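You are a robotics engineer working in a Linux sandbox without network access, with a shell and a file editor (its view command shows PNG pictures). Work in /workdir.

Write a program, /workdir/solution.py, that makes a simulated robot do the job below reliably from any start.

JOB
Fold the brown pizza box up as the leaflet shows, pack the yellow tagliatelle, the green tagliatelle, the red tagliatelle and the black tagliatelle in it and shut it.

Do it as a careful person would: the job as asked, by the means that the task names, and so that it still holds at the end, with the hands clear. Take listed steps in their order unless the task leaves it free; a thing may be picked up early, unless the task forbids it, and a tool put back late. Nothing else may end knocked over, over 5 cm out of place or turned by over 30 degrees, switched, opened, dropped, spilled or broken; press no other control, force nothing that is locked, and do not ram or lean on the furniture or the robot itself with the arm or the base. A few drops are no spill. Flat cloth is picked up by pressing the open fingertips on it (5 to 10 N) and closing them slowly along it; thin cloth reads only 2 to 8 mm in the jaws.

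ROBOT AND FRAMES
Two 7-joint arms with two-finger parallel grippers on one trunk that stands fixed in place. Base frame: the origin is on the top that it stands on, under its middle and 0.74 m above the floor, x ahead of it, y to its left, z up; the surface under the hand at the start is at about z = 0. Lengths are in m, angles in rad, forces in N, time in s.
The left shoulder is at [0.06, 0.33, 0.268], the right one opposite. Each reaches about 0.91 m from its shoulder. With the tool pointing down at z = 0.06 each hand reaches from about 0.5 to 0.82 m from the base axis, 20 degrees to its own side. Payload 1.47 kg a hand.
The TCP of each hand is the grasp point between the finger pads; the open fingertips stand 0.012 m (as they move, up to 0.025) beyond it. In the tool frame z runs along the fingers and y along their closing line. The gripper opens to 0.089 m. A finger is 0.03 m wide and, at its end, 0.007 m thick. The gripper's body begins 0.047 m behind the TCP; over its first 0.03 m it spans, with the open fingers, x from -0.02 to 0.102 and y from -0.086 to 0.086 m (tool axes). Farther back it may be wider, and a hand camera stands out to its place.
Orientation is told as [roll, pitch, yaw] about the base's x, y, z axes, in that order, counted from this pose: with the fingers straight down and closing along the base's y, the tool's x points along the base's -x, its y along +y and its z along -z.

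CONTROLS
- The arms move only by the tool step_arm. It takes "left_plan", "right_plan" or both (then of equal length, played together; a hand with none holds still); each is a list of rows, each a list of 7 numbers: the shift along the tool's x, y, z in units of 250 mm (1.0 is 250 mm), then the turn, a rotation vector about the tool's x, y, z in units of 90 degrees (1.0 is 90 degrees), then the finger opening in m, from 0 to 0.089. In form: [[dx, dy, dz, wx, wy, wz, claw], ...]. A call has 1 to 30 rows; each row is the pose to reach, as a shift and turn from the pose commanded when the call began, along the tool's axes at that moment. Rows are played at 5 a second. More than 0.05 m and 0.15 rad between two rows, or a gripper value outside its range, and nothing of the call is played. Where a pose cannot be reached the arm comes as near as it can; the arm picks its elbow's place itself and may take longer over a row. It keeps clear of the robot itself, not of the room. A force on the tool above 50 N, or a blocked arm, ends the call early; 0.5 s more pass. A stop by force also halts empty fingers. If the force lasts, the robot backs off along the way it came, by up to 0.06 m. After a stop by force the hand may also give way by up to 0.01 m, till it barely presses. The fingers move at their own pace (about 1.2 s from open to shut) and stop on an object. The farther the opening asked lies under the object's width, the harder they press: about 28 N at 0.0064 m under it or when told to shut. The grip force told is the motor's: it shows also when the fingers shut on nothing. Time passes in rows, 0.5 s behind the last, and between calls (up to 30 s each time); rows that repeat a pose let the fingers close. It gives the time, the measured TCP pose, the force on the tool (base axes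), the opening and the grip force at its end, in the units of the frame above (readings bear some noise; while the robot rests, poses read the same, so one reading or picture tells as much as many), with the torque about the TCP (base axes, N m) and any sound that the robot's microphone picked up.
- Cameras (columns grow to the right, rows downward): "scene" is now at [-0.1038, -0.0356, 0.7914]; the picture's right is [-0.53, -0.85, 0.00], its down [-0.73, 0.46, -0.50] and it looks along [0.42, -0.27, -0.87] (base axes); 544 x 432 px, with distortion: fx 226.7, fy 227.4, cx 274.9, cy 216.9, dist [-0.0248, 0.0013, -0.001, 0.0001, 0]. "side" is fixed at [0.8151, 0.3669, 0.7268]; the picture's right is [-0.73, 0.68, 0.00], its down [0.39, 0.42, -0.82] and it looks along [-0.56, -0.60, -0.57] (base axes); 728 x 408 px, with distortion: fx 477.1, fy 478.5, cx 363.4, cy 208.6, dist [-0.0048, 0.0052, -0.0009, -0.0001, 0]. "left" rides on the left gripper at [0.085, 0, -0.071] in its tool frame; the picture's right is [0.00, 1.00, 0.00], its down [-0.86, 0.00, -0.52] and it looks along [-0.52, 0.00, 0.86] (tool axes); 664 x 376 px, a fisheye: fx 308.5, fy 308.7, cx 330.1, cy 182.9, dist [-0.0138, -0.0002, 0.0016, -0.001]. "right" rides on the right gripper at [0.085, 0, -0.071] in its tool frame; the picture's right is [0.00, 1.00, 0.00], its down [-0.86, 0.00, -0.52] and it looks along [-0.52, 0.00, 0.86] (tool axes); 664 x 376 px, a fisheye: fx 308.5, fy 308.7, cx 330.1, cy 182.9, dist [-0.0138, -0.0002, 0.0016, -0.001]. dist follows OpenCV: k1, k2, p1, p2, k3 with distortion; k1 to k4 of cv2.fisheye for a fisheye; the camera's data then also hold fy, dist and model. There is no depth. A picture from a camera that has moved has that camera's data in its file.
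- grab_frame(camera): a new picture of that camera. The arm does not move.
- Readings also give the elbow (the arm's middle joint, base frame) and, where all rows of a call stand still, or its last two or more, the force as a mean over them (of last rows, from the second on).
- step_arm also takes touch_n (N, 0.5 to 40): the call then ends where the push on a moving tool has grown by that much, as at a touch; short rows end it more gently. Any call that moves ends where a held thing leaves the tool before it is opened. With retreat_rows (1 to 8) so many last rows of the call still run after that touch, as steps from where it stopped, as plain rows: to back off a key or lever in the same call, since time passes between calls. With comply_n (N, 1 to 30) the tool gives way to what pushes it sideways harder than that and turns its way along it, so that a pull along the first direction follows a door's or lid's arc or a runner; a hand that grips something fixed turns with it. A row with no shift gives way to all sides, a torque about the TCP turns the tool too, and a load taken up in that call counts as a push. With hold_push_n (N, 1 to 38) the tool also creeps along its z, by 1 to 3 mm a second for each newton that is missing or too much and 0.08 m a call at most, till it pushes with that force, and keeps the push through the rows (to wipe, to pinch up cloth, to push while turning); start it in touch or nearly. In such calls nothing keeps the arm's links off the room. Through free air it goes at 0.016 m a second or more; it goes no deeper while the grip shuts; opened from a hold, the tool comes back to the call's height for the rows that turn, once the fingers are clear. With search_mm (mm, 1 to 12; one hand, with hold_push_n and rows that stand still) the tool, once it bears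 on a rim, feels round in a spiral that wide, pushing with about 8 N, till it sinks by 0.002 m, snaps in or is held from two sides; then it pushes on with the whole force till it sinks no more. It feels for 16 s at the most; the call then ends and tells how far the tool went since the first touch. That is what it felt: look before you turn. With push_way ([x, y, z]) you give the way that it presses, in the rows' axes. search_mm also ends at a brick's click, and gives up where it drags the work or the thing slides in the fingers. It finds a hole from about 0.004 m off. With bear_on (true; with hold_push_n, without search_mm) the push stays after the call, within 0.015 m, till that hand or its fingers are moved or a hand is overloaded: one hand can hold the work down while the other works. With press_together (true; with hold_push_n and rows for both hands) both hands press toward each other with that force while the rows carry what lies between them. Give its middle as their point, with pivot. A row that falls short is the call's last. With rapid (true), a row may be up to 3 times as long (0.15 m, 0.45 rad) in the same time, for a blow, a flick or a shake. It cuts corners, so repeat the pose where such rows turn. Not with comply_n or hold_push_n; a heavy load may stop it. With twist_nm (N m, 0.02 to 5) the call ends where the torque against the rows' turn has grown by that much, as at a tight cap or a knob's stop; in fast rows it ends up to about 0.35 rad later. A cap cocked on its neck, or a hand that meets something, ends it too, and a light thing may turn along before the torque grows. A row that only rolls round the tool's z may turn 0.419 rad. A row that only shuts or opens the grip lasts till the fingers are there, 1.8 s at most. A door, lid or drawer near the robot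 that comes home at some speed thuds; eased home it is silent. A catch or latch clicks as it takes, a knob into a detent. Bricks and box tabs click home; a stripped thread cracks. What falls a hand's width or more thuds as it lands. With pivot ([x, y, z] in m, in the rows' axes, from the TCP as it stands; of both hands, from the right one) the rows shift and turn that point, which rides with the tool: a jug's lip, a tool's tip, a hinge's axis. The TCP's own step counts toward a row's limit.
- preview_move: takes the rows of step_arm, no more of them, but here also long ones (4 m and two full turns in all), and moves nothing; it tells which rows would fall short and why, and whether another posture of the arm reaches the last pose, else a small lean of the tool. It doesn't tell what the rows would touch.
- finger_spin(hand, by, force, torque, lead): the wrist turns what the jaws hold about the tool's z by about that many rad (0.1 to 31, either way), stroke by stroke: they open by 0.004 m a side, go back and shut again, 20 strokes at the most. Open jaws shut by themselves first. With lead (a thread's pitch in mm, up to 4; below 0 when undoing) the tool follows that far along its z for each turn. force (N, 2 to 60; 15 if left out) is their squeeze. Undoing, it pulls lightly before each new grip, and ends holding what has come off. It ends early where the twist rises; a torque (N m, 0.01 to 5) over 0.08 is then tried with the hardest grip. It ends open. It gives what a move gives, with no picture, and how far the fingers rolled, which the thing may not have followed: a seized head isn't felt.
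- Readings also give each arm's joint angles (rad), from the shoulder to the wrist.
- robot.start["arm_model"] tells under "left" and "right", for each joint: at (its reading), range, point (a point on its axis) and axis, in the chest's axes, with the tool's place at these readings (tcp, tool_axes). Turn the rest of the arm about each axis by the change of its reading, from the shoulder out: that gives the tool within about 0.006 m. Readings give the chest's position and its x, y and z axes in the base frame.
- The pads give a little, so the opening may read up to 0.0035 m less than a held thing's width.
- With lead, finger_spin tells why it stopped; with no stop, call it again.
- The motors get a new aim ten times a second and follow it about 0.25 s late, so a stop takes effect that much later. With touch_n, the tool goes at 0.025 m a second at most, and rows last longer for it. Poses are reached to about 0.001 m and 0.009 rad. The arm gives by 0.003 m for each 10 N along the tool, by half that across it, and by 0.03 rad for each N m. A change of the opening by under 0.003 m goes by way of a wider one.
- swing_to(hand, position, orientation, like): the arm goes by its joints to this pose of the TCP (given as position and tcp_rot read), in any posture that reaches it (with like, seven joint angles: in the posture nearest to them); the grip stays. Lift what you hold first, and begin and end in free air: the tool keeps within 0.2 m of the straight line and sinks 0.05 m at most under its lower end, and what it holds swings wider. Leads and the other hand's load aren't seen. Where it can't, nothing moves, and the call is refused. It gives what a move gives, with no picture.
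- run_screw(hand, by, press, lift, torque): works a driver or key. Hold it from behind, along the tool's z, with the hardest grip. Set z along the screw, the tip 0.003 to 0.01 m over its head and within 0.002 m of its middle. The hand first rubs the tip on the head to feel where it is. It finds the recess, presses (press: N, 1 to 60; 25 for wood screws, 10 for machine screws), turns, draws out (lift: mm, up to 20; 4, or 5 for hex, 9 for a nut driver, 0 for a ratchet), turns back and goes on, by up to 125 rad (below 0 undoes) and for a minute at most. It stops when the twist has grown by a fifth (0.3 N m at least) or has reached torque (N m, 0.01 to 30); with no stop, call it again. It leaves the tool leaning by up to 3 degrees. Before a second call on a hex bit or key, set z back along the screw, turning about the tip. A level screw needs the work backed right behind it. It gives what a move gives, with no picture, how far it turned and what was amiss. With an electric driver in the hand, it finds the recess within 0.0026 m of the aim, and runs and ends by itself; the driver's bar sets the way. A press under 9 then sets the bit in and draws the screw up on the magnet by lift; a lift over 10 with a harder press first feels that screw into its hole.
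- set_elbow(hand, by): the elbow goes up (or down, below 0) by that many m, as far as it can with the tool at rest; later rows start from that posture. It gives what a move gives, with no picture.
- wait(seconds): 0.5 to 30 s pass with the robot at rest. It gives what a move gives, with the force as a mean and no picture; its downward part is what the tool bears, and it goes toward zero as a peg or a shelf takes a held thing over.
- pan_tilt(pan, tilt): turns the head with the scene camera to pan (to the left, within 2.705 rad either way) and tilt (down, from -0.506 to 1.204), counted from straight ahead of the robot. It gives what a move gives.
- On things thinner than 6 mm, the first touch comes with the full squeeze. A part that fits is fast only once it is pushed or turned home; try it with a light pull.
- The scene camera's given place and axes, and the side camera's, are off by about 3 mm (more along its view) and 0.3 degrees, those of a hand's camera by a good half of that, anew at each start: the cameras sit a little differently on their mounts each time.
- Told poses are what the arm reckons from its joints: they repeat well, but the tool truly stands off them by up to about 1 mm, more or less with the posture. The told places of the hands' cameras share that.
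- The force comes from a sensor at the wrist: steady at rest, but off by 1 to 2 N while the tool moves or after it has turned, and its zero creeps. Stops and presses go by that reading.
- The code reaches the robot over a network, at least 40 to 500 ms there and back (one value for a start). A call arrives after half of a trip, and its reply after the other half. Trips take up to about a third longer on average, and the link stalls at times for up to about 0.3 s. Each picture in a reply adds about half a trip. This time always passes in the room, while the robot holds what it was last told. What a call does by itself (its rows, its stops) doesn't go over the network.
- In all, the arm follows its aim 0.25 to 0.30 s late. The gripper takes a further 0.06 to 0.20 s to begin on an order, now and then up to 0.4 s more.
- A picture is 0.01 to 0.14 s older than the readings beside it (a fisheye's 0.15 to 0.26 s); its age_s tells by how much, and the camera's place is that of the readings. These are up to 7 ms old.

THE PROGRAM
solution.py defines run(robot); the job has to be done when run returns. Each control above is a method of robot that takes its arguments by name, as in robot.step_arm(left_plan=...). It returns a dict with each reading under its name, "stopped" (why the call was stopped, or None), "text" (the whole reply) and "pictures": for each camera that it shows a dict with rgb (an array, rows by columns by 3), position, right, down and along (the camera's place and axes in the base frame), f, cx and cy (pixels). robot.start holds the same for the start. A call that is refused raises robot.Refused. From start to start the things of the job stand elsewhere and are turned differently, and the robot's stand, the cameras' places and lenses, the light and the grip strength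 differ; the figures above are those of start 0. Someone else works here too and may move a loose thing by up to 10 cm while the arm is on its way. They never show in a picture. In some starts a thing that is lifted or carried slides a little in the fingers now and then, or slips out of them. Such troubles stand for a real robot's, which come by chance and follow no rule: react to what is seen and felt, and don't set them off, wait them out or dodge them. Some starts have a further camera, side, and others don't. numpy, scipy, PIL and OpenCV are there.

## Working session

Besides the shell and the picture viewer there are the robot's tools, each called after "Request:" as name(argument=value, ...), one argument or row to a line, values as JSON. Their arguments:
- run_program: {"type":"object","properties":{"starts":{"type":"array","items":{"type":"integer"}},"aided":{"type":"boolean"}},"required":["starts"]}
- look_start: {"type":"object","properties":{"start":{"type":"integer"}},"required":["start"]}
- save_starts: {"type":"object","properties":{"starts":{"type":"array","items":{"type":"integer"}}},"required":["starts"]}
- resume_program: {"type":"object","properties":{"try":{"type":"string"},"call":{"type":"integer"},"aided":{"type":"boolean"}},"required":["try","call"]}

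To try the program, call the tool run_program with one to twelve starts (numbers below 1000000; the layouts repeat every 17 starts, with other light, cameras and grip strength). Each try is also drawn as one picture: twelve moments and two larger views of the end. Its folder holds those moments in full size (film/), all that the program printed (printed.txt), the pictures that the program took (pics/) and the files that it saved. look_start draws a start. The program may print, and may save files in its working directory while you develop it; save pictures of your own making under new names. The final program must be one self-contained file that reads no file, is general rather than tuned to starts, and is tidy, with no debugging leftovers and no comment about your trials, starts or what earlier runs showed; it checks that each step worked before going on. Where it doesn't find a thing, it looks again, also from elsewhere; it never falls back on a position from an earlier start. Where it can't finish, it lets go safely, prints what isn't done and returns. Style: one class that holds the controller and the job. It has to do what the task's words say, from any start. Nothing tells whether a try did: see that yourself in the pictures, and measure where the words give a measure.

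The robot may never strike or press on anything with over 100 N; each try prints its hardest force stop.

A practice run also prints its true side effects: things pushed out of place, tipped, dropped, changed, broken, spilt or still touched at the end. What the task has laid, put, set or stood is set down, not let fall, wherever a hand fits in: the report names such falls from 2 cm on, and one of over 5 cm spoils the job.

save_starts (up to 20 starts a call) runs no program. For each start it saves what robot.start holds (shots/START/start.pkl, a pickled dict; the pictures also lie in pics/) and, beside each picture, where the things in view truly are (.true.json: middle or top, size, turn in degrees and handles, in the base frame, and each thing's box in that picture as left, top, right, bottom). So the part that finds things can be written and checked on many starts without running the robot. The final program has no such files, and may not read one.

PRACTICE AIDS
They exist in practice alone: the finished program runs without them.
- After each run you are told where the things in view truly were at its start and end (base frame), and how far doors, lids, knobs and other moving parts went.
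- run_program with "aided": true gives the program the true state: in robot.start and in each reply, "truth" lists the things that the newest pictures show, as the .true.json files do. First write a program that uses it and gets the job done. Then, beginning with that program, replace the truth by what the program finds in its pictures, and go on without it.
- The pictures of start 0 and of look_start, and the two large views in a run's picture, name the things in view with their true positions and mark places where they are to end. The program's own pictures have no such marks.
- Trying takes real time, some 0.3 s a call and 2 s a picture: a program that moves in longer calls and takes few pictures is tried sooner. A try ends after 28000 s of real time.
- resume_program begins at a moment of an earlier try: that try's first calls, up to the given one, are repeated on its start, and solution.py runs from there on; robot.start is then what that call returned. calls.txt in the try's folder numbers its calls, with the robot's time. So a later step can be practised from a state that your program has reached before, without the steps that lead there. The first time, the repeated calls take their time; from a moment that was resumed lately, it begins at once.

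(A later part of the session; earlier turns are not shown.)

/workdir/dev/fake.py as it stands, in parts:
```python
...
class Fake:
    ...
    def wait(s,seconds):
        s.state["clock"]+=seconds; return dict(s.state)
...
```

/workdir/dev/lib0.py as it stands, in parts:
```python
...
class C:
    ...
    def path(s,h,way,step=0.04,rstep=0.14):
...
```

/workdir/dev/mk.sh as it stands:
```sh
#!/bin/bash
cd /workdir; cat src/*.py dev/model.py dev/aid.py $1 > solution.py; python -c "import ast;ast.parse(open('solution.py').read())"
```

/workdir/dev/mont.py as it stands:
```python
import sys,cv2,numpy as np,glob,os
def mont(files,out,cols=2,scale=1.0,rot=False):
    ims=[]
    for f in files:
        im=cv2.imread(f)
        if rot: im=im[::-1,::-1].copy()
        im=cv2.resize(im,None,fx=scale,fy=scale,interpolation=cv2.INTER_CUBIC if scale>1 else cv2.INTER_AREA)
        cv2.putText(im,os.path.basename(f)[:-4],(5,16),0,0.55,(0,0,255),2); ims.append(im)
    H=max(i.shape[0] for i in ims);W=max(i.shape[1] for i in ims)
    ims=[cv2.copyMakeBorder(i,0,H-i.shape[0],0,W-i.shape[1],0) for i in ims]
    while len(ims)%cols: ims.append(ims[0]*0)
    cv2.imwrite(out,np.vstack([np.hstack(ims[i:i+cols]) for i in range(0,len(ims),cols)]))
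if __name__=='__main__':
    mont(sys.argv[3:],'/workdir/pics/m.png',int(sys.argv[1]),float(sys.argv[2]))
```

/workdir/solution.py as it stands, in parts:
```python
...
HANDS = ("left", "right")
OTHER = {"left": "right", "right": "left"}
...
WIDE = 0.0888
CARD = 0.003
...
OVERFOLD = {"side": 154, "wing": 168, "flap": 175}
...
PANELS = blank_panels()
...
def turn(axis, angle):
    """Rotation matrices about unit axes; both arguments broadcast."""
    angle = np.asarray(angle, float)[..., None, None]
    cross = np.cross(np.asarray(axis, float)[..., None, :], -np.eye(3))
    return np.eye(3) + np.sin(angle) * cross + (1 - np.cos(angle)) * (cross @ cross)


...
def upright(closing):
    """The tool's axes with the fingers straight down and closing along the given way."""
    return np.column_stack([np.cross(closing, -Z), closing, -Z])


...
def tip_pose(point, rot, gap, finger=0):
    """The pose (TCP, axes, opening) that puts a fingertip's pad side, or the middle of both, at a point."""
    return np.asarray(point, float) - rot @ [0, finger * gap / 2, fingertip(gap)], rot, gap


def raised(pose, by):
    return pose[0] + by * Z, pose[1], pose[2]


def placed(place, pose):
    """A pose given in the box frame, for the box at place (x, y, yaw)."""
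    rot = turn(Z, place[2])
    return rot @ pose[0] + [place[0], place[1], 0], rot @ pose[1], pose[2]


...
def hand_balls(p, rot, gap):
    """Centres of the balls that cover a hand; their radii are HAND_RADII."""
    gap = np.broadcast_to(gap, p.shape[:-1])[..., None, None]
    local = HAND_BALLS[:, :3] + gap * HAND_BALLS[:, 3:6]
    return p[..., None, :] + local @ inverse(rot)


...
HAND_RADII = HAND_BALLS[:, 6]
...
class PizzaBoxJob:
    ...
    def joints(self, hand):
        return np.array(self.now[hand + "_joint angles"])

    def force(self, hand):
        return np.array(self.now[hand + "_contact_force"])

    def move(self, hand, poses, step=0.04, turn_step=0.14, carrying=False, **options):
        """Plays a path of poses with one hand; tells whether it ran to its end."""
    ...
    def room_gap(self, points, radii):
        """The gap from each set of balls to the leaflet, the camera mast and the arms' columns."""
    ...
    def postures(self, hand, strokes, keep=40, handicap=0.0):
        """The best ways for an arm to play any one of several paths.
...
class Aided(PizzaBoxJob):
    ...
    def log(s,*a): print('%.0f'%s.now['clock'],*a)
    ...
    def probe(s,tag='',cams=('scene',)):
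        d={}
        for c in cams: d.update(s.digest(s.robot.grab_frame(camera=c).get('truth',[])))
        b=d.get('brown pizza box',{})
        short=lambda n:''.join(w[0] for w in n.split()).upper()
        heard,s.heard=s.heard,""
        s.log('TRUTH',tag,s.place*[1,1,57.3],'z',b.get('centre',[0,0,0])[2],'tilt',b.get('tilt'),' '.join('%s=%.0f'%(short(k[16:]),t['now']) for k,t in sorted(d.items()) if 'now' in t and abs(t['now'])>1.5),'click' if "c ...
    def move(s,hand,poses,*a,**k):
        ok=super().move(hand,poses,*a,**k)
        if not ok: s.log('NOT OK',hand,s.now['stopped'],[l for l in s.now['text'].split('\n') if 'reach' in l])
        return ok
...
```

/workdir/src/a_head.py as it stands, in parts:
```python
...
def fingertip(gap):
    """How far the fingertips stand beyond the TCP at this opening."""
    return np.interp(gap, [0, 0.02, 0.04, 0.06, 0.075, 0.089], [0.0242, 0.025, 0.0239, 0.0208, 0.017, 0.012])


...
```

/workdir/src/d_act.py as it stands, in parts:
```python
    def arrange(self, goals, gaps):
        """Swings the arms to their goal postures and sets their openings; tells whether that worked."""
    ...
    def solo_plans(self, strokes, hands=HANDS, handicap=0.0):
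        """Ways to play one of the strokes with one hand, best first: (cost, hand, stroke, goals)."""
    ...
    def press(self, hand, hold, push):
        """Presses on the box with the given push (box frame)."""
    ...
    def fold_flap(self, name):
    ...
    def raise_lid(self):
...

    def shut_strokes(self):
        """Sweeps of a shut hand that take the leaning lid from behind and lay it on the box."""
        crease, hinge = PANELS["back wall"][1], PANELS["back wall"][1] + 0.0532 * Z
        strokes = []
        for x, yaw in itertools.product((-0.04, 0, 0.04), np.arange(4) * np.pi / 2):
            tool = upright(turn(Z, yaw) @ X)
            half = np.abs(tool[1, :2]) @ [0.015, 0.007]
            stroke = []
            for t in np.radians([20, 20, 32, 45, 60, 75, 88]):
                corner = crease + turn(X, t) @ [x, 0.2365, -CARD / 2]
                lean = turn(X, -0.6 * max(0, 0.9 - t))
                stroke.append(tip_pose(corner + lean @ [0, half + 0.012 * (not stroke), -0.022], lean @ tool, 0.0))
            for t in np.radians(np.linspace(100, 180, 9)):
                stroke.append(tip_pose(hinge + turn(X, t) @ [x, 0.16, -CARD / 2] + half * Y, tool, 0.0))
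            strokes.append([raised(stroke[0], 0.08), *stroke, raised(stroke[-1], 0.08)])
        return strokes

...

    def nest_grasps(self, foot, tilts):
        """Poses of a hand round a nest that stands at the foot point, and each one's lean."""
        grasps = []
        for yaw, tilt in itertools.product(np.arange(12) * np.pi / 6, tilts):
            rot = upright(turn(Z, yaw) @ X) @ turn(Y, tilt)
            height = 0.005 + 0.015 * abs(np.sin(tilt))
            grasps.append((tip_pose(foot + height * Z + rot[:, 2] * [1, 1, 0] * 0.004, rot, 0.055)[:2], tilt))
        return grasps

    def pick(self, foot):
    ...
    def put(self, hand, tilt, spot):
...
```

Request:
resume_program(
  try="038_start2",
  call=265,
  aided=true,
)

```text
start 2: the program ran to its end; ended at 555 s after 31 calls; force stops 0; side effects: none; picture: runs/039_start2/film.png
truly, at the start (base frame, m): brown pizza box middle [0.11, -0.165, 0.002], turned 2.0 degrees; yellow tagliatelle middle [0.391, -0.491, 0.014], turned 91.0 degrees; brown pizza box inside top [0.11, -0.163, 0.003], turned 2.0 degrees; green tagliatelle middle [0.557, -0.528, 0.014], turned 1.0 degrees; red tagliatelle middle [0.14, -0.466, 0.026], turned 175.0 degrees; black tagliatelle middle [0.147, -0.554, 0.026], turned -145.0 degrees; leaflet middle [0.51, -0.165, 0.133], turned -94.0 degrees; brown pizza box right back ear middle [0.224, -0.038, 0.002], turned to 0.0 degrees (shut 90.0, open 0.0); brown pizza box right side middle [0.228, -0.161, 0.002], turned to 0.0 degrees (shut 90.0, open 0.0); pasta board middle [0.093, -0.514, 0.006], turned -85.0 degrees; brown pizza box right lid wing middle [0.21, 0.083, 0.002], turned to 0.0 degrees (shut 90.0, open 0.0); brown pizza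 box right front ear middle [0.232, -0.283, 0.002], turned to -0.0 degrees (shut 90.0, open 0.0); brown pizza box back wall middle [0.106, -0.041, 0.002], turned to -0.0 degrees (shut 90.0, open 0.0); crumb tray middle [0.37, -0.62, 0.01], turned -3.0 degrees; brown pizza box lid middle [0.102, 0.077, 0.002], turned to 0.0 degrees (shut 90.0, open 0.0)
truly, at the end (base frame, m): brown pizza box middle [0.289, -0.09, 0.002], turned 18.0 degrees; yellow tagliatelle middle [0.391, -0.491, 0.014], turned 91.0 degrees; brown pizza box inside top [0.288, -0.089, 0.003], turned 18.0 degrees; green tagliatelle middle [0.557, -0.528, 0.014], turned 1.0 degrees; red tagliatelle middle [0.14, -0.466, 0.026], turned 175.0 degrees; black tagliatelle middle [0.147, -0.554, 0.026], turned -145.0 degrees; brown pizza box front wall middle [0.32, -0.182, 0.028], turned to 89.5 degrees (shut 90.0, open 0.0); brown pizza box wall top middle [0.319, -0.179, 0.055], turned to 80.4 degrees (shut 90.0, open 0.0); brown pizza box inner wall middle [0.317, -0.175, 0.03], turned to 98.8 degrees (shut 90.0, open 0.0); brown pizza box lid flap middle [0.269, -0.029, 0.211], turned to 97.0 degrees (shut 90.0, open 0.0); brown pizza box right side middle [0.376, -0.061, 0.028], turned to 89.5 degrees (shut 90.0, open 0.0); leaflet middle [0.51, -0.165, 0.133], turned -94.0 degrees; brown pizza box left lid wing middle [0.179, -0.035, 0.129], turned to 89.2 degrees (shut 90.0, open 0.0); brown pizza box lid middle [0.255, 0.012, 0.131], turned to 54.3 degrees (shut 90.0, open 0.0); brown pizza box left side middle [0.202, -0.119, 0.028], turned to 89.5 degrees (shut 90.0, open 0.0); brown pizza box right lid wing middle [0.344, 0.02, 0.129], turned to 89.2 degrees (shut 90.0, open 0.0)
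truly, parts that move: brown pizza box right back ear turns from 90 (shut) to 0 (open) degrees: 0 at the start, 0 to 88.8 on the way, 82.4 at the end; brown pizza box right side turns from 90 (shut) to 0 (open) degrees: 0 at the start, 0 to 89.5 on the way, 89.5 at the end; brown pizza box right lid wing turns from 90 (shut) to 0 (open) degrees: 0 at the start, 0 to 151.9 on the way, 89.2 at the end; brown pizza box right front ear turns from 90 (shut) to 0 (open) degrees: -0 at the start, -0 to -0 on the way, -0 at the end; brown pizza box back wall turns from 90 (shut) to 0 (open) degrees: -0 at the start, -0.2 to 26.1 on the way, 26.1 at the end; brown pizza box lid turns from 90 (shut) to 0 (open) degrees: 0 at the start, 0 to 91.7 on the way, 54.3 at the end; brown pizza box left back ear turns from 90 (shut) to 0 (open) degrees: 81 at the start, 80.9 to 90.1 on the way, 90.1 at the end; brown pizza box left lid wing turns from 90 (shut) to 0 (open) degrees: 0.6 at the start, -0.4 to 150.9 on the way, 89.2 at the end
485 3.156915544093065 left 0 10
518 [-0.4  0.1  0.1]
518 TRUTH  [ 0.298 -0.082 10.146] z 0.002 tilt 0 FW=90 IW=99 LFE=90 LLW=89 L=28 LF=97 RLW=89 RS=89 WT=80  (38s)
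525 [0.  0.1 1. ]
525 TRUTH  [  0.292  -0.088 -66.964] z 0.002 tilt 0 FW=90 IW=99 LFE=90 LLW=89 L=46 LF=97 RLW=89 RS=89 WT=80  (48s)
528 [0.  0.5 0.2]
528 TRUTH  [ 0.29  -0.09  67.251] z 0.002 tilt 0 FW=90 IW=99 LFE=90 LLW=89 LS=89 L=67 LF=97 RLW=89 RS=89 WT=80  (54s)
531 [ 0.2 -0.6  0.9]
531 TRUTH  [  0.289  -0.09  -11.601] z 0.002 tilt 0 FW=90 IW=99 LFE=90 LLW=89 LS=89 L=79 LF=97 RLW=89 RS=89 WT=80  (58s)
533 [0.4 0.1 1.5]
533 TRUTH  [ 0.289 -0.09   4.378] z 0.002 tilt 0 FW=90 IW=99 LBE=90 LFE=90 LLW=89 LS=89 L=90 LF=97 RLW=89 WT=80  (63s)
535 deeper [0.3 0.  1.3] 0.0769
535 TRUTH  [ 0.289 -0.09   6.437] z 0.002 tilt 0 FW=90 IW=99 LBE=90 LFE=90 LLW=89 LS=89 L=92 LF=97 RLW=89 WT=80  (66s)
536 deeper [-0.8  1.5  7.5] 0.0765
536 TRUTH  [ 0.289 -0.09   6.437] z 0.002 tilt 0 FW=90 IW=99 LBE=90 LFE=90 LLW=89 LS=90 L=92 LF=97 RLW=89 WT=80  (69s)
538 deeper [-2.3  3.1 15. ] 0.0761
538 TRUTH  [ 0.289 -0.09   6.423] z 0.002 tilt 0 FW=90 IW=99 LBE=90 LFE=90 LLW=89 LS=90 L=92 LF=97 RLW=89 WT=80  (72s)
539 up [-0.1  0.6  0.4] 0.0883
539 TRUTH  [ 0.289 -0.09   2.037] z 0.002 tilt 0 FW=90 IW=99 LFE=90 LLW=89 LS=90 L=88 LF=97 RLW=89 RS=90 WT=80  (76s)
541 up [0.  0.3 0.1] 0.1282
541 TRUTH  [  0.289  -0.09  -15.459] z 0.002 tilt 0 FW=90 IW=99 LFE=90 LLW=89 LS=90 L=76 LF=97 RLW=89 RS=90 WT=80  (79s)
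543 up [ 0.   0.2 -0.1] 0.2284
543 TRUTH  [ 0.289 -0.09  18.415] z 0.002 tilt 0 FW=90 IW=99 LFE=90 LLW=89 LS=90 L=54 LF=97 RS=90 WT=80  (83s)
554 TRUTH  [ 0.289 -0.09  18.415] z 0.002 tilt 0 FW=90 IW=99 LFE=90 LLW=89 LS=90 L=54 LF=97 RS=90 WT=80  (92s)
```

```bash
cd /workdir && grep -n "" runs/038_start2/calls.txt | sed -n 215,240p | cut -d: -f2 | tr '\n' ';'; python - <<'E'
s=open('src/d_act.py').read()
a=s.index('    def shut_strokes(self):'); b=s.index('    def nest_grasps(')
new='''    def fork(self, sign, rise, along, lean, gap):
        """An open hand's pose with its rear fingertip on the lid, which stands by rise (degrees) over the box."""
        hinge = PANELS["back wall"][1] + 0.0532 * Z
        point = hinge + turn(X, np.radians(180 - rise)) @ [0, along, -CARD / 2]
        return tip_pose(point, turn(X, np.radians(lean)) @ upright(sign * Y), gap, sign)

    def shut_stroke(self, sign):
        """The sweep that brings the lid over, and the one that tucks its flap in and presses it home."""
        sweep = []
        for t in np.radians([20, 20, 32, 45, 60, 75, 88]):
            corner = PANELS["back wall"][1] + turn(X, t) @ [0, 0.2365, -CARD / 2]
            lean = turn(X, -0.6 * max(0, 0.9 - t))
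            sweep.append(tip_pose(corner + lean @ [0, 0.012 * (not sweep), -0.02], lean @ upright(sign * Y), WIDE, sign))
        sweep += [self.fork(sign, rise, 0.165, 0.2 * (80 - rise), WIDE) for rise in np.linspace(80, 17, 7)]
        tuck = [self.fork(sign, *pose) for pose in [(17, 0.167, 14, 0.052), (17, 0.15, 14, 0.052), (17, 0.134, 14, 0.052),
                                                    (13, 0.135, 17, 0.052), (10.5, 0.137, 19, 0.052)]]
        home = [self.fork(sign, *pose) for pose in [(10, 0.145, 10, 0.07), (8, 0.16, 5, WIDE), (-1.5, 0.16, 5, WIDE)]]
        return [raised(sweep[0], 0.08), *sweep], tuck, home

    def stop_strokes(self):
        """Ways to stand the open fingers behind the back wall."""
        strokes = []
        for sign, lean in itertools.product((1, -1), (0.2, 0.5)):
            rot = turn(X, -lean) @ upright(sign * X)
            stop = tip_pose([0, 0.099 + 0.015 * np.cos(lean), 0.03], rot, 0.07)
            back = (stop[0] + 0.025 * Y, rot, 0.07)
            strokes.append([raised(back, 0.07), back, stop])
        return strokes

    def shut_lid(self):
        options = [self.shut_stroke(sign) for sign in (1, -1)]
        strokes = [[placed(self.place, pose) for pose in sum(option, [])] for option in options]
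        for cost, hand, which, goals in self.solo_plans(strokes)[:4]:
            self.log("shut", round(cost, 2), hand, which)
            if self.arrange(goals, {hand: WIDE}):
                break
        else:
            return False
        sweep, tuck, home = ([placed(self.place, pose) for pose in part] for part in options[which])
        for part in (sweep[1:8], sweep[8:]):
            self.move(hand, part, step=0.02)
            self.probe("sweep", (hand,))
        other = OTHER[hand]
        stops = [[placed(self.place, pose) for pose in stroke] for stroke in self.stop_strokes()]
        self.folds.update({"back wall": 90, "lid": 73})
        for cost, which, q, _ in self.postures(other, stops, 6):
            self.log("stop", round(cost, 2), which)
            if self.arrange({hand: self.joints(hand), other: q}, {other: 0.07}):
                break
        else:
            return False
        self.move(other, stops[which][1:], step=0.02)
        self.probe("stop", (other,))
        for pose in tuck + home:
            self.move(hand, [pose], step=0.008)
            self.log(self.force(hand), self.force(other))
            self.probe("", (hand, other))
        self.move(hand, [raised(home[-1], 0.08)])
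        self.move(other, stops[which][1::-1])
        return True

'''
open('src/d_act.py','w').write(s[:a]+new+s[b:])
E
cat > dev/x4.py <<'E'
def run(robot):
    j=Aided(robot,(0.51,-0.165,-94)); j.place=np.array([0.299,-0.081,0.133])
    j.folds={k:88 for k in PANELS if 'side' in k or 'ear' in k or 'wing' in k or k in('front wall','wall top','inner wall')}
    OVERFOLD.update(flap=115)
    j.fold_flap('lid flap'); j.folds['lid flap']=62; j.probe('flap')
    j.raise_lid(); j.folds['back wall']=30; j.probe('raised',('scene',))
    for c,spot in (((0.391,-0.491,0.0),(0.039,0.037)),((0.557,-0.528,0.0),(-0.039,0.037)),((0.14,-0.466,0.012),(0.039,-0.037)),((0.147,-0.554,0.012),(-0.039,-0.037))):
        r=j.pick(np.array(c))
        if r: j.put(*r,spot)
    j.probe('packed',('right',))
    j.shut_lid(); j.probe('shut',('scene','side')); j.now=robot.wait(seconds=30); j.probe('shut',('left','right'))
E
dev/mk.sh dev/x4.py; cat > /tmp/t.py <<'E'
import sys; sys.path.insert(0,'/workdir/dev')
from fake import *
ns={}; exec(compile(open('/workdir/solution.py').read(),'/workdir/solution.py','exec'),ns); ns['run'](Fake(2,ns))
E
OMP_NUM_THREADS=1 python /tmp/t.py | grep -v "press\|TRUTH\|edge"
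```

```text
215 381.5 s step_arm;216 384.3 s step_arm;217 392.0 s wait;218 392.2 s grab_frame;219 393.6 s step_arm;220 395.4 s step_arm;221 395.6 s grab_frame;222 401.0 s swing_to;223 403.2 s swing_to;224 406.3 s swing_to;225 408.9 s swing_to;226 410.2 s step_arm;227 411.3 s step_arm;228 412.3 s step_arm;229 413.2 s step_arm;230 414.2 s step_arm;231 415.1 s step_arm;232 416.5 s step_arm;233 417.7 s step_arm;234 419.0 s step_arm;235 421.2 s step_arm;236 422.9 s step_arm;237 425.7 s step_arm;238 433.4 s wait;239 433.6 s grab_frame;240 435.1 s step_arm;0 plan 2.24 left 3 [0.06  0.173 0.027]
18 (array([0.05 , 0.333, 0.   ]), array([0., 1., 0.]), ('rim', -1))
20 floor -0.0012 [ 0  0 25]
26 arc -0.019 [ 0  0 25] [ 0  0 25]
30 over [ 0  0 25]
39 plan 1.78 left 11 [ 0.065 -0.106  0.085]
58 pinch 0.0
61 lifted [ 0  0 25] [ 0  0 25]
71 pick 0.34 right 25 0
77 grasp 0.049 0.1 [ 0  0 25]
78 put 0.37 right 8 0.005874239517392247
87 down [ 0  0 25]
89 pick 0.23 right 40 0
95 grasp 0.049 0.1 [ 0  0 25]
96 put 0.04 right 8 0.010440120723659043
102 down [ 0  0 25]
104 pick 1.07 right 38 -0.55
109 grasp 0.049 0.1 [ 0  0 25]
110 put 0.3 right 2 0.005987524880283816
116 down [ 0  0 25]
118 pick 0.74 right 43 -0.55
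123 grasp 0.049 0.1 [ 0  0 25]
124 put 0.15 right 11 0.005678618830291037
129 down [ 0  0 25]
131 shut 2.03 right 1
```

```bash
cd /workdir && cat > /tmp/t2.py <<'E'
import sys; sys.path.insert(0,'/workdir/dev')
from fake import *
ns={}; exec(compile(open('/workdir/solution.py').read(),'/workdir/solution.py','exec'),ns); globals().update({k:v for k,v in ns.items() if k[0]!='_'})
j=Aided(Fake(2,ns),(0.51,-0.165,-94)); j.folds={k:88 for k in PANELS if 'side' in k or 'ear' in k or 'wing' in k or k in('front wall','wall top','inner wall')}
j.folds.update({'back wall':30,'lid flap':60})
for place in [(0.299,-0.081,0.133),(0.28,-0.15,0),(0.27,-0.02,0),(0.27,-0.1,-0.3),(0.26,-0.1,0.3)]:
    j.place=np.array(place)
    options = [j.shut_stroke(sign) for sign in (1, -1)]
    strokes = [[placed(j.place, pose) for pose in sum(option, [])] for option in options]
    print(place,[(round(c,2),h,w,g[h]) for c,h,w,g in j.solo_plans(strokes)][:3])
    for h in HANDS: print('   ',h,[(round(w[0],2),w[1]) for w in j.postures(h,strokes,4)],[round(float(j.room_gap(hand_balls(*map(np.array,zip(*s))),HAND_RADII).min()),3) for s in strokes])
    stops = [[placed(j.place, pose) for pose in stroke] for stroke in j.stop_strokes()]
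    for h in HANDS: print('   stop',h,[(round(w[0],2),w[1]) for w in j.postures(h,stops,4)])
E
OMP_NUM_THREADS=1 python /tmp/t2.py
```

```text
(0.299, -0.081, 0.133) [(np.float64(2.03), 'right', np.int64(1), array([ 0.579,  1.234,  1.542,  1.186, -1.221,  1.999,  1.65 ]))]
    left [] [0.062, 0.052]
    right [(np.float64(1.65), np.int64(1))] [0.062, 0.052]
   stop left [(np.float64(0.78), np.int64(2)), (np.float64(0.83), np.int64(2)), (np.float64(0.86), np.int64(2)), (np.float64(1.3), np.int64(0))]
   stop right [(np.float64(0.48), np.int64(0)), (np.float64(0.53), np.int64(1)), (np.float64(0.53), np.int64(2)), (np.float64(0.58), np.int64(3))]
(0.28, -0.15, 0) []
    left [] [0.046, 0.076]
    right [] [0.046, 0.076]
   stop left [(np.float64(0.39), np.int64(2)), (np.float64(0.66), np.int64(3)), (np.float64(0.53), np.int64(2)), (np.float64(0.85), np.int64(0))]
   stop right [(np.float64(0.48), np.int64(0)), (np.float64(0.56), np.int64(1)), (np.float64(0.72), np.int64(3)), (np.float64(0.58), np.int64(1))]
(0.27, -0.02, 0) []
    left [] [0.031, 0.093]
    right [] [0.031, 0.093]
   stop left [(np.float64(1.31), np.int64(2)), (np.float64(1.73), np.int64(0)), (np.float64(1.76), np.int64(0)), (np.float64(1.86), np.int64(2))]
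   stop right [(np.float64(0.53), np.int64(0)), (np.float64(0.55), np.int64(1)), (np.float64(0.55), np.int64(0)), (np.float64(0.55), np.int64(1))]
(0.27, -0.1, -0.3) [(np.float64(1.11), 'left', np.int64(1), array([ 0.595, -0.4  , -0.286,  2.644,  0.285,  0.893, -0.15 ]))]
    left [(np.float64(1.11), np.int64(1))] [0.068, 0.073]
    right [] [0.068, 0.073]
   stop left [(np.float64(0.31), np.int64(2)), (np.float64(0.52), np.int64(3)), (np.float64(0.59), np.int64(2)), (np.float64(0.87), np.int64(0))]
   stop right [(np.float64(0.46), np.int64(0)), (np.float64(0.46), np.int64(1)), (np.float64(0.66), np.int64(2)), (np.float64(0.67), np.int64(3))]
(0.26, -0.1, 0.3) [(np.float64(2.08), 'right', np.int64(1), array([ 0.527,  0.968,  1.371,  1.529, -0.927,  1.759,  1.65 ]))]
    left [] [0.019, 0.019]
    right [(np.float64(1.77), np.int64(1))] [0.019, 0.019]
   stop left [(np.float64(1.04), np.int64(2)), (np.float64(1.22), np.int64(2)), (np.float64(1.62), np.int64(0)), (np.float64(1.7), np.int64(1))]
   stop right [(np.float64(0.56), np.int64(1)), (np.float64(0.66), np.int64(3)), (np.float64(0.68), np.int64(2)), (np.float64(0.74), np.int64(0))]
```

```bash
cd /workdir && cat >> /tmp/t2.py <<'E'
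print('----')
def tilted(pose,sign,t):
    p,R,g=pose; tip=p+R@[0,sign*g/2,fingertip(g)]
    return tip_pose(tip+R[:,2]*-0.015*abs(np.sin(t)),R@turn(Y,t),g,sign)
for place in [(0.299,-0.081,0.133),(0.28,-0.15,0),(0.27,-0.02,0),(0.27,-0.1,-0.3),(0.26,-0.1,0.3)]:
    j.place=np.array(place)
    for first in (0,7):
        opts=[(sg,t) for sg in (1,-1) for t in (-0.5,-0.25,0,0.25,0.5)]
        strokes=[[placed(j.place,tilted(p,sg,t)) for p in sum(j.shut_stroke(sg),[])[first:]] for sg,t in opts]
        print(place,first,{h:[(round(float(w[0]),2),opts[w[1]]) for w in j.postures(h,strokes,3)] for h in HANDS})
E
OMP_NUM_THREADS=1 python /tmp/t2.py | sed -n '/----/,$p'
```

```text
----
(0.299, -0.081, 0.133) 0 {'left': [(1.69, (-1, -0.25)), (2.63, (-1, -0.5)), (2.66, (-1, -0.5))], 'right': [(0.85, (-1, -0.25)), (1.28, (1, 0.25)), (1.65, (-1, 0))]}
(0.299, -0.081, 0.133) 7 {'left': [(0.4, (1, 0.25)), (0.42, (1, 0)), (0.47, (1, -0.25))], 'right': [(0.73, (-1, -0.25)), (0.85, (-1, -0.25)), (1.05, (1, 0.25))]}
(0.28, -0.15, 0) 0 {'left': [(0.82, (-1, -0.25))], 'right': [(0.81, (-1, -0.5)), (1.15, (1, 0.5)), (1.16, (-1, -0.5))]}
(0.28, -0.15, 0) 7 {'left': [(0.45, (1, 0.25)), (0.81, (1, -0.25)), (0.85, (-1, 0.25))], 'right': [(0.61, (-1, -0.5)), (0.81, (-1, -0.5)), (1.03, (1, 0.5))]}
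(0.27, -0.02, 0) 0 {'left': [(0.66, (-1, -0.5)), (0.97, (-1, -0.25)), (0.85, (-1, -0.5))], 'right': []}
(0.27, -0.02, 0) 7 {'left': [(0.36, (1, 0.5)), (0.42, (1, 0)), (0.48, (1, 0.25))], 'right': [(0.65, (-1, -0.5)), (0.75, (-1, -0.5)), (0.91, (-1, -0.25))]}
(0.27, -0.1, -0.3) 0 {'left': [(0.67, (-1, -0.25)), (0.88, (-1, -0.5)), (1.11, (-1, 0))], 'right': [(1.47, (-1, -0.5))]}
(0.27, -0.1, -0.3) 7 {'left': [(0.26, (1, 0.25)), (0.31, (1, 0.5)), (0.43, (1, -0.25))], 'right': [(1.02, (-1, -0.5)), (1.1, (-1, -0.5)), (1.38, (1, 0.5))]}
(0.26, -0.1, 0.3) 0 {'left': [], 'right': [(0.85, (-1, -0.5)), (0.92, (-1, -0.25)), (1.12, (1, 0.25))]}
(0.26, -0.1, 0.3) 7 {'left': [(0.4, (1, 0.25)), (0.46, (1, 0)), (0.58, (1, -0.25))], 'right': [(0.64, (-1, -0.5)), (0.74, (-1, -0.25)), (0.79, (-1, -0.25))]}
```

```bash
cd /workdir && python - <<'E'
s=open('src/d_act.py').read()
a=s.index('    def fork(self'); b=s.index('    def stop_strokes(')
new='''    def shut_stroke(self, sign, tilt):
        """An open hand's sweep that brings the lid over, its push that tucks the flap in, and its press."""
        crease = PANELS["back wall"][1]

        def fork(point, lean, gap):
            rot = turn(X, np.radians(lean)) @ upright(sign * Y) @ turn(Y, tilt)
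            return tip_pose(point + 0.015 * np.sign(tilt) * rot[:, 0], rot, gap, sign)

        def on_lid(rise, along, lean, gap):
            return fork(crease + 0.0532 * Z + turn(X, np.radians(180 - rise)) @ [0, along, -CARD / 2], lean, gap)

        sweep = []
        for angle in (20, 20, 32, 45, 60, 75, 88):
            corner, lean = crease + turn(X, np.radians(angle)) @ [0, 0.2365, -CARD / 2], -0.6 * max(0, 52 - angle)
            sweep.append(fork(corner + turn(X, np.radians(lean)) @ [0, 0.012 * (not sweep), -0.022], lean, WIDE))
        sweep += [on_lid(rise, 0.163, 0.2 * (80 - rise), WIDE) for rise in np.linspace(80, 17, 7)]
        tuck = [on_lid(*pose) for pose in [(17, 0.167, 14, 0.052), (17, 0.15, 14, 0.052), (17, 0.134, 14, 0.052),
                                           (13, 0.135, 17, 0.052), (10.5, 0.137, 19, 0.052)]]
        home = [on_lid(*pose) for pose in [(10, 0.145, 10, 0.07), (8, 0.16, 5, WIDE), (-1.5, 0.16, 5, WIDE)]]
        return [raised(sweep[0], 0.08), *sweep], tuck, home

'''
s=s[:a]+new+s[b:]
s=s.replace("options = [self.shut_stroke(sign) for sign in (1, -1)]","options = [self.shut_stroke(sign, tilt) for sign in (1, -1) for tilt in (-0.5, -0.25, 0, 0.25, 0.5)]")
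s=s.replace('''self.solo_plans(strokes)[:4]:
            self.log("shut"''','''self.solo_plans(strokes, ("right",))[:4]:
            self.log("shut"''')
open('src/d_act.py','w').write(s)
E
dev/mk.sh dev/x4.py; OMP_NUM_THREADS=1 python /tmp/t.py | grep -v "press\|TRUTH\|edge" | sed -n '/shut/,$p' | head -5
```

```text
131 shut 0.99 right 6
131 shut 1.19 right 3
131 shut 1.39 right 3
131 shut 1.82 right 5
```

Request:
resume_program(
  try="038_start2",
  call=220,
  aided=true,
)

```text
start 2: the program ran to its end; ended at 610 s after 90 calls; force stops 0; side effects: none; picture: runs/040_start2/film.png
truly, at the start (base frame, m): brown pizza box middle [0.11, -0.165, 0.002], turned 2.0 degrees; yellow tagliatelle middle [0.391, -0.491, 0.014], turned 91.0 degrees; brown pizza box inside top [0.11, -0.163, 0.003], turned 2.0 degrees; green tagliatelle middle [0.557, -0.528, 0.014], turned 1.0 degrees; red tagliatelle middle [0.14, -0.466, 0.026], turned 175.0 degrees; black tagliatelle middle [0.147, -0.554, 0.026], turned -145.0 degrees; leaflet middle [0.51, -0.165, 0.133], turned -94.0 degrees; brown pizza box right back ear middle [0.224, -0.038, 0.002], turned to 0.0 degrees (shut 90.0, open 0.0); brown pizza box right side middle [0.228, -0.161, 0.002], turned to 0.0 degrees (shut 90.0, open 0.0); pasta board middle [0.093, -0.514, 0.006], turned -85.0 degrees; brown pizza box right lid wing middle [0.21, 0.083, 0.002], turned to 0.0 degrees (shut 90.0, open 0.0); brown pizza box right front ear middle [0.232, -0.283, 0.002], turned to -0.0 degrees (shut 90.0, open 0.0); brown pizza box back wall middle [0.106, -0.041, 0.002], turned to -0.0 degrees (shut 90.0, open 0.0); crumb tray middle [0.37, -0.62, 0.01], turned -3.0 degrees; brown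 pizza box lid middle [0.102, 0.077, 0.002], turned to 0.0 degrees (shut 90.0, open 0.0)
truly, at the end (base frame, m): brown pizza box middle [0.298, -0.075, 0.002], turned 8.0 degrees; yellow tagliatelle middle [0.331, -0.033, 0.017], turned -150.0 degrees; brown pizza box inside top [0.298, -0.073, 0.003], turned 8.0 degrees; green tagliatelle middle [0.255, -0.043, 0.017], turned 65.0 degrees; red tagliatelle middle [0.342, -0.106, 0.017], turned 24.0 degrees; black tagliatelle middle [0.261, -0.51, 0.014], turned 6.0 degrees; brown pizza box wall top middle [0.311, -0.167, 0.055], turned to 79.9 degrees (shut 90.0, open 0.0); brown pizza box inner wall middle [0.311, -0.163, 0.03], turned to 99.2 degrees (shut 90.0, open 0.0); brown pizza box left side middle [0.207, -0.087, 0.028], turned to 88.8 degrees (shut 90.0, open 0.0); brown pizza box front wall middle [0.312, -0.17, 0.028], turned to 89.6 degrees (shut 90.0, open 0.0); brown pizza box right front ear middle [0.373, -0.158, 0.029], turned to 89.6 degrees (shut 90.0, open 0.0); brown pizza box right side middle [0.389, -0.062, 0.028], turned to 88.8 degrees (shut 90.0, open 0.0); brown pizza box left back ear middle [0.222, 0.012, 0.029], turned to 83.4 degrees (shut 90.0, open 0.0); brown pizza box right back ear middle [0.347, 0.03, 0.029], turned to 83.4 degrees (shut 90.0, open 0.0); brown pizza box back wall middle [0.282, 0.044, 0.015], turned to 31.3 degrees (shut 90.0, open 0.0); brown pizza box lid flap middle [0.259, 0.207, 0.159], turned to 66.0 degrees (shut 90.0, open 0.0)
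truly, parts that move: brown pizza box right back ear turns from 90 (shut) to 0 (open) degrees: 0 at the start, 0 to 90 on the way, 83.4 at the end; brown pizza box right side turns from 90 (shut) to 0 (open) degrees: 0 at the start, 0 to 88.8 on the way, 88.8 at the end; brown pizza box right lid wing turns from 90 (shut) to 0 (open) degrees: 0 at the start, 0 to 151.9 on the way, 89 at the end; brown pizza box right front ear turns from 90 (shut) to 0 (open) degrees: -0 at the start, -0 to 89.6 on the way, 89.6 at the end; brown pizza box back wall turns from 90 (shut) to 0 (open) degrees: -0 at the start, -0.2 to 90.5 on the way, 31.3 at the end; brown pizza box lid turns from 90 (shut) to 0 (open) degrees: 0 at the start, -2.4 to 5.2 on the way, 5.1 at the end; brown pizza box left back ear turns from 90 (shut) to 0 (open) degrees: 81 at the start, 80.9 to 83.4 on the way, 83.4 at the end; brown pizza box left lid wing turns from 90 (shut) to 0 (open) degrees: 0.6 at the start, -0.4 to 150.9 on the way, 89.2 at the end
395 plan 1.97 left 7 [0.03  0.173 0.027]
408 press right [-1.2 -3.6 11.3]
409 press right [-1.8 -7.5 20.5]
410 press right [-2.5 -9.9 29.7]
411 press right [ -3.1 -10.9  35. ]
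412 (array([0.025, 0.333, 0.   ]), array([0., 1., 0.]), ('rim', -1))
415 floor 0.0003 [-1.3  0.8  4.1]
416 edge -0.004 [-4.9 19.6  8. ] [-0.776  6.773  1.   ]
418 arc 0.0028 [-0.7  5.2  2.6] [-1.2 -9.4 34.9]
423 over [-2.2  3.7  0.9]
431 TRUTH folded [ 0.3   -0.078  7.53 ] z 0.002 tilt 0 IW=98 LBE=81 LLW=89 LS=89 LF=114 RBE=82 RLW=90 RS=89  (48s)
434 TRUTH flap [ 0.3   -0.079  7.773] z 0.002 tilt 0 LBE=81 LLW=89 LS=89 LF=66 RBE=82 RLW=90 RS=89 WT=81  (53s)
434 plan 1.75 left 11 [ 0.065 -0.106  0.085]
451 press right [ 0.6 -0.2  0.2]
452 press right [-2.1 -1.1  9. ]
452 press right [ 0.3 -3.   7.8]
453 press right [ 0.1 -3.2  9.8]
458 pinch 0.0027
461 lifted [-2.2  5.9 13.1] [ 1.4 -2.3  6.4]
461 TRUTH lifted [ 0.3   -0.077  7.692] z 0.002 tilt 0 BW=90 IW=99 LFE=91 L=-2 LF=66 RBE=90 RLW=89 RS=89 WT=80  (89s)
474 TRUTH raised [ 0.298 -0.075  7.856] z 0.002 tilt 0 BW=31 IW=99 LBE=83 LFE=90 L=5 RBE=83 RLW=89 RS=89 WT=80  (105s)
474 pick 0.34 right 0 0
483 grasp 0.0536 13.6 [ 0.7 -0.8  0.8]
485 put 0.5 right 4 0.008286697428686499
494 down [ 0.5  0.  -0.4]
496 pick 0.18 right 0 0
507 grasp 0.0548 16.4 [ 0.8 -0.8  0.6]
510 put -0.04 right 2 0.009566990025036609
519 down [ 0.4 -0.2  0. ]
521 pick 1.16 right 38 -0.55
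529 grasp 0.054 12.9 [ 0.6 -0.8  0.7]
531 put 0.29 right 2 0.005566354159794503
536 down [ 0.7 -0.2  0.8]
539 pick 0.72 right 43 -0.55
547 grasp 0.0548 16.2 [ 0.9 -0.7  0.7]
548 put 0.13 right 11 0.010133036777104646
551 put 0.57 right 11 0.010133036777104646
556 down [ 1.  -1.2  0.6]
558 TRUTH packed [ 0.298 -0.075  7.985] z 0.002 tilt 0 BW=31 FW=90 IW=99 LBE=83 LS=89 LF=66 RBE=83 RFE=90 RS=89 WT=80  (194s)
558 shut 1.0 right 6
558 shut 1.17 right 3
558 shut 1.5 right 3
558 TRUTH shut [ 0.298 -0.075  7.985] z 0.002 tilt 0 BW=31 FW=90 IW=99 LBE=83 LS=89 LF=66 RBE=83 RFE=90 RS=89 WT=80  (230s)
609 TRUTH shut [ 0.298 -0.075  7.985] z 0.002 tilt 0 BW=31 FW=90 IW=99 LBE=83 LS=89 LF=66 RBE=83 RFE=90 RS=89 WT=80  (256s)
```

```bash
cd /workdir && tail -22 runs/040_start2/calls.txt | tr '\n' ';'; ls runs/040_start2; sed -i 's/return \[raised(sweep\[0\], 0.08), \*sweep\], tuck, home/return [raised(sweep[0], 0.14), *sweep], tuck, home/; s/for angle in (20, 20, 32, 45, 60, 75, 88):/for angle in (24, 24, 34, 45, 60, 75, 88):/' src/d_act.py
cat > dev/x4.py <<'E'
def run(robot):
    j=Aided(robot,(0.51,-0.165,-94)); j.place=np.array([0.298,-0.075,0.139])
    j.folds={k:88 for k in PANELS if 'side' in k or 'ear' in k or 'wing' in k or k in('front wall','wall top','inner wall')}
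    j.folds.update({'back wall':31,'lid':5,'lid flap':66})
    j.put(*j.pick(np.array((0.261,-0.51,0))),(-0.039,-0.037))
    j.probe('packed',('right',))
    j.shut_lid(); j.probe('shut',('scene','side')); j.now=robot.wait(seconds=30); j.probe('shut',('left','right'))
E
dev/mk.sh dev/x4.py; OMP_NUM_THREADS=1 python /tmp/t.py | grep -v "press\|TRUTH\|edge" | sed -n '/shut/,$p' | head -5
```

```text
289 533.9 s swing_to;290 535.4 s step_arm;291 536.5 s step_arm;292 537.9 s step_arm;293 539.4 s step_arm;294 542.1 s swing_to;295 543.4 s step_arm;296 544.8 s step_arm;297 547.0 s step_arm;298 548.4 s step_arm;299 550.8 s swing_to;300 553.1 s swing_to;301 554.6 s step_arm;302 555.8 s step_arm;303 557.2 s step_arm;304 558.5 s step_arm;305 558.8 s grab_frame;306 578.2 s grab_frame;307 578.5 s grab_frame;308 609.4 s wait;309 609.6 s grab_frame;310 609.9 s grab_frame;calls.txt
film
film.png
pics
printed.txt
solution.py
16 shut 1.94 right 3
36 stop 0.87 0
42 [ 0  0 25] [ 0  0 25]
43 [ 0  0 25] [ 0  0 25]
44 [ 0  0 25] [ 0  0 25]
```

Request:
resume_program(
  try="040_start2",
  call=304,
  aided=true,
)

```text
start 2: the program ran to its end; ended at 656 s after 56 calls; force stops 0; side effects: none; picture: runs/041_start2/film.png
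truly, at the start (base frame, m): brown pizza box middle [0.11, -0.165, 0.002], turned 2.0 degrees; yellow tagliatelle middle [0.391, -0.491, 0.014], turned 91.0 degrees; brown pizza box inside top [0.11, -0.163, 0.003], turned 2.0 degrees; green tagliatelle middle [0.557, -0.528, 0.014], turned 1.0 degrees; red tagliatelle middle [0.14, -0.466, 0.026], turned 175.0 degrees; black tagliatelle middle [0.147, -0.554, 0.026], turned -145.0 degrees; leaflet middle [0.51, -0.165, 0.133], turned -94.0 degrees; brown pizza box right back ear middle [0.224, -0.038, 0.002], turned to 0.0 degrees (shut 90.0, open 0.0); brown pizza box right side middle [0.228, -0.161, 0.002], turned to 0.0 degrees (shut 90.0, open 0.0); pasta board middle [0.093, -0.514, 0.006], turned -85.0 degrees; brown pizza box right lid wing middle [0.21, 0.083, 0.002], turned to 0.0 degrees (shut 90.0, open 0.0); brown pizza box right front ear middle [0.232, -0.283, 0.002], turned to -0.0 degrees (shut 90.0, open 0.0); brown pizza box back wall middle [0.106, -0.041, 0.002], turned to -0.0 degrees (shut 90.0, open 0.0); crumb tray middle [0.37, -0.62, 0.01], turned -3.0 degrees; brown pizza box lid middle [0.102, 0.077, 0.002], turned to 0.0 degrees (shut 90.0, open 0.0)
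truly, at the end (base frame, m): brown pizza box middle [0.312, -0.234, 0.002], turned 2.0 degrees; yellow tagliatelle middle [0.347, -0.197, 0.017], turned -155.0 degrees; brown pizza box inside top [0.312, -0.233, 0.003], turned 2.0 degrees; green tagliatelle middle [0.271, -0.199, 0.017], turned 56.0 degrees; red tagliatelle middle [0.353, -0.267, 0.017], turned 19.0 degrees; black tagliatelle middle [0.276, -0.271, 0.017], turned -60.0 degrees; brown pizza box lid middle [0.303, -0.006, 0.049], turned to 29.6 degrees (shut 90.0, open 0.0); brown pizza box left lid wing middle [0.216, -0.017, 0.069], turned to 89.1 degrees (shut 90.0, open 0.0); brown pizza box lid flap middle [0.3, 0.07, 0.117], turned to 66.9 degrees (shut 90.0, open 0.0); brown pizza box right lid wing middle [0.391, -0.01, 0.069], turned to 89.2 degrees (shut 90.0, open 0.0); brown pizza box left back ear middle [0.245, -0.139, 0.029], turned to 81.4 degrees (shut 90.0, open 0.0); brown pizza box back wall middle [0.307, -0.111, 0.002], turned to 0.8 degrees (shut 90.0, open 0.0); brown pizza box right back ear middle [0.371, -0.135, 0.029], turned to 82.1 degrees (shut 90.0, open 0.0); brown pizza box left side middle [0.22, -0.238, 0.028], turned to 88.6 degrees (shut 90.0, open 0.0); brown pizza box right side middle [0.404, -0.231, 0.028], turned to 88.7 degrees (shut 90.0, open 0.0); brown pizza box wall top middle [0.316, -0.328, 0.055], turned to 79.9 degrees (shut 90.0, open 0.0)
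truly, parts that move: brown pizza box right back ear turns from 90 (shut) to 0 (open) degrees: 0 at the start, 0 to 90 on the way, 82.1 at the end; brown pizza box right side turns from 90 (shut) to 0 (open) degrees: 0 at the start, 0 to 88.8 on the way, 88.7 at the end; brown pizza box right lid wing turns from 90 (shut) to 0 (open) degrees: 0 at the start, 0 to 89.8 on the way, 89.2 at the end; brown pizza box right front ear turns from 90 (shut) to 0 (open) degrees: -0 at the start, -0 to 90.8 on the way, 89.6 at the end; brown pizza box back wall turns from 90 (shut) to 0 (open) degrees: -0 at the start, -0.2 to 52.6 on the way, 0.8 at the end; brown pizza box lid turns from 90 (shut) to 0 (open) degrees: 0 at the start, -2.2 to 38.2 on the way, 29.6 at the end; brown pizza box left lid wing turns from 90 (shut) to 0 (open) degrees: 89.3 at the start, 89.1 to 89.3 on the way, 89.1 at the end; brown pizza box lid flap turns from 90 (shut) to 0 (open) degrees: 0.4 at the start, 0.3 to 113.3 on the way, 66.9 at the end
557 pick 0.68 right 41 -0.3
567 grasp 0.0487 0.0 [ 0.8 -0.8  0.5]
569 put 0.02 right 11 0.011217602092976117
575 down [-1.8 -1.7 23.6]
579 TRUTH packed [ 0.298 -0.074  7.756] z 0.002 tilt 0 BW=31 FW=90 IW=99 LBE=83 LFE=90 LS=89 RBE=83 RFE=90 RS=89 WT=80  (21s)
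579 shut 1.4 right 3
593 TRUTH sweep [ 0.305 -0.159  5.883] z 0.002 tilt 0 BW=53 LBE=86 LLW=89 LS=89 L=16 LF=66 RBE=86 RLW=89 RS=89 WT=80  (36s)
597 TRUTH sweep [ 0.31  -0.174  3.953] z 0.002 tilt 0 BW=24 FW=90 IW=99 LBE=82 LFE=90 LLW=89 LS=89 RBE=82 RS=89 WT=80  (42s)
597 stop 0.63 1
604 TRUTH stop [ 0.318 -0.261  2.23 ] z 0.002 tilt 0 LBE=81 LLW=89 LS=89 L=28 LF=78 RBE=82 RLW=89 RS=89 WT=80  (52s)
606 [ 0.5  0.  -0.3] [-1.2  6.7 19.1]
606 TRUTH  [ 0.318 -0.261  2.23 ] z 0.002 tilt 0 LBE=81 LLW=89 LS=89 L=28 LF=78 RBE=82 RLW=89 RS=89 WT=80  (57s)
608 [ 0.3  0.2 -0.2] [-1.4  6.5 18.9]
608 TRUTH  [ 0.318 -0.261  2.23 ] z 0.002 tilt 0 LBE=81 LLW=89 LS=89 L=28 LF=78 RBE=82 RLW=89 RS=89 WT=80  (63s)
610 [ 0.   0.1 -0.4] [-1.2  6.6 19. ]
610 TRUTH  [ 0.318 -0.261  2.221] z 0.002 tilt 0 LBE=81 LLW=89 LS=89 L=28 LF=78 RBE=82 RLW=89 RS=89  (68s)
612 [ 0.2  0.2 -0.1] [-1.2  6.7 19. ]
612 TRUTH  [ 0.318 -0.261  2.221] z 0.002 tilt 0 LBE=81 LLW=89 LS=89 L=28 LF=78 RBE=82 RLW=89 RS=89  (74s)
613 [ 0.3  0.2 -0.1] [-1.   6.3 18.8]
613 TRUTH  [ 0.318 -0.261  2.226] z 0.002 tilt 0 LBE=81 LLW=89 LS=89 L=28 LF=78 RBE=82 RLW=89 RS=89  (80s)
616 [ 0.4  0.1 -0.2] [-1.   5.7 18.7]
616 TRUTH  [ 0.318 -0.261  2.239] z 0.002 tilt 0 LBE=81 LLW=89 LS=89 L=28 LF=78 RBE=82 RLW=89 RS=89 WT=80  (87s)
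618 [ 0.3  0.1 -0.1] [-1.   5.9 18.7]
618 TRUTH  [ 0.318 -0.261  2.364] z 0.002 tilt 0 LBE=81 LLW=89 LS=89 L=28 LF=78 RBE=82 RLW=89 RS=89 WT=80  (92s)
620 [ 0.4  0.  -0.2] [-0.9  5.9 18.3]
620 TRUTH  [ 0.318 -0.261  2.364] z 0.002 tilt 0 IW=99 LBE=81 LLW=89 LS=89 L=28 LF=78 RBE=82 RLW=89 RS=89  (98s)
624 TRUTH shut [ 0.312 -0.234  2.259] z 0.002 tilt 0 LBE=81 LLW=89 LS=89 L=30 LF=67 RBE=82 RLW=89 RS=89 WT=80  (105s)
656 TRUTH shut [ 0.312 -0.234  2.259] z 0.002 tilt 0 LBE=81 LLW=89 LS=89 L=30 LF=67 RBE=82 RLW=89 RS=89 WT=80  (125s)
```

```bash
cd /workdir; ls runs/041_start2/pics/*.png | head -30 | tr '\n' ' '; ls runs/041_start2/film; cat runs/041_start2/calls.txt | sed -n 300,335p | tr '\n' ';'
```

```text
runs/041_start2/pics/369_right.png runs/041_start2/pics/376_right.png runs/041_start2/pics/378_right.png runs/041_start2/pics/382_left.png runs/041_start2/pics/384_right.png runs/041_start2/pics/385_left.png runs/041_start2/pics/387_right.png runs/041_start2/pics/388_left.png runs/041_start2/pics/390_right.png runs/041_start2/pics/391_left.png runs/041_start2/pics/393_right.png runs/041_start2/pics/394_left.png runs/041_start2/pics/397_right.png runs/041_start2/pics/398_left.png runs/041_start2/pics/400_right.png runs/041_start2/pics/401_left.png runs/041_start2/pics/403_right.png runs/041_start2/pics/404_left.png runs/041_start2/pics/406_right.png runs/041_start2/pics/407_left.png runs/041_start2/pics/411_scene.png runs/041_start2/pics/412_side.png runs/041_start2/pics/414_left.png runs/041_start2/pics/415_right.png 00_394s.png
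01_415s.png
02_440s.png
03_469s.png
04_495s.png
05_523s.png
06_523s.png
07_551s.png
08_582s.png
09_613s.png
10_625s.png
11_656s.png
300 551.5 s swing_to;301 553.1 s step_arm;302 554.2 s step_arm;303 555.6 s step_arm;304 557.0 s step_arm;305 560.5 s swing_to;306 563.0 s swing_to;307 564.4 s step_arm;308 566.0 s step_arm;309 567.3 s step_arm;310 569.0 s step_arm;311 571.8 s swing_to;312 574.1 s step_arm;313 575.2 s step_arm;314 577.8 s step_arm;315 579.2 s step_arm;316 579.4 s grab_frame;317 581.9 s swing_to;318 583.9 s swing_to;319 586.6 s swing_to;320 587.9 s step_arm;321 593.3 s step_arm;322 593.5 s grab_frame;323 597.2 s step_arm;324 597.4 s grab_frame;325 600.0 s swing_to;326 601.7 s step_arm;327 604.2 s step_arm;328 604.5 s grab_frame;329 606.0 s step_arm;330 606.2 s grab_frame;331 606.5 s grab_frame;332 608.0 s step_arm;333 608.2 s grab_frame;334 608.5 s grab_frame;335 609.8 s step_arm;
```

```bash
cd /workdir && python dev/mont.py 2 0.9 runs/041_start2/pics/369_right.png runs/041_start2/pics/376_right.png runs/041_start2/pics/378_right.png runs/041_start2/pics/382_left.png
```

```text
(no output)
```

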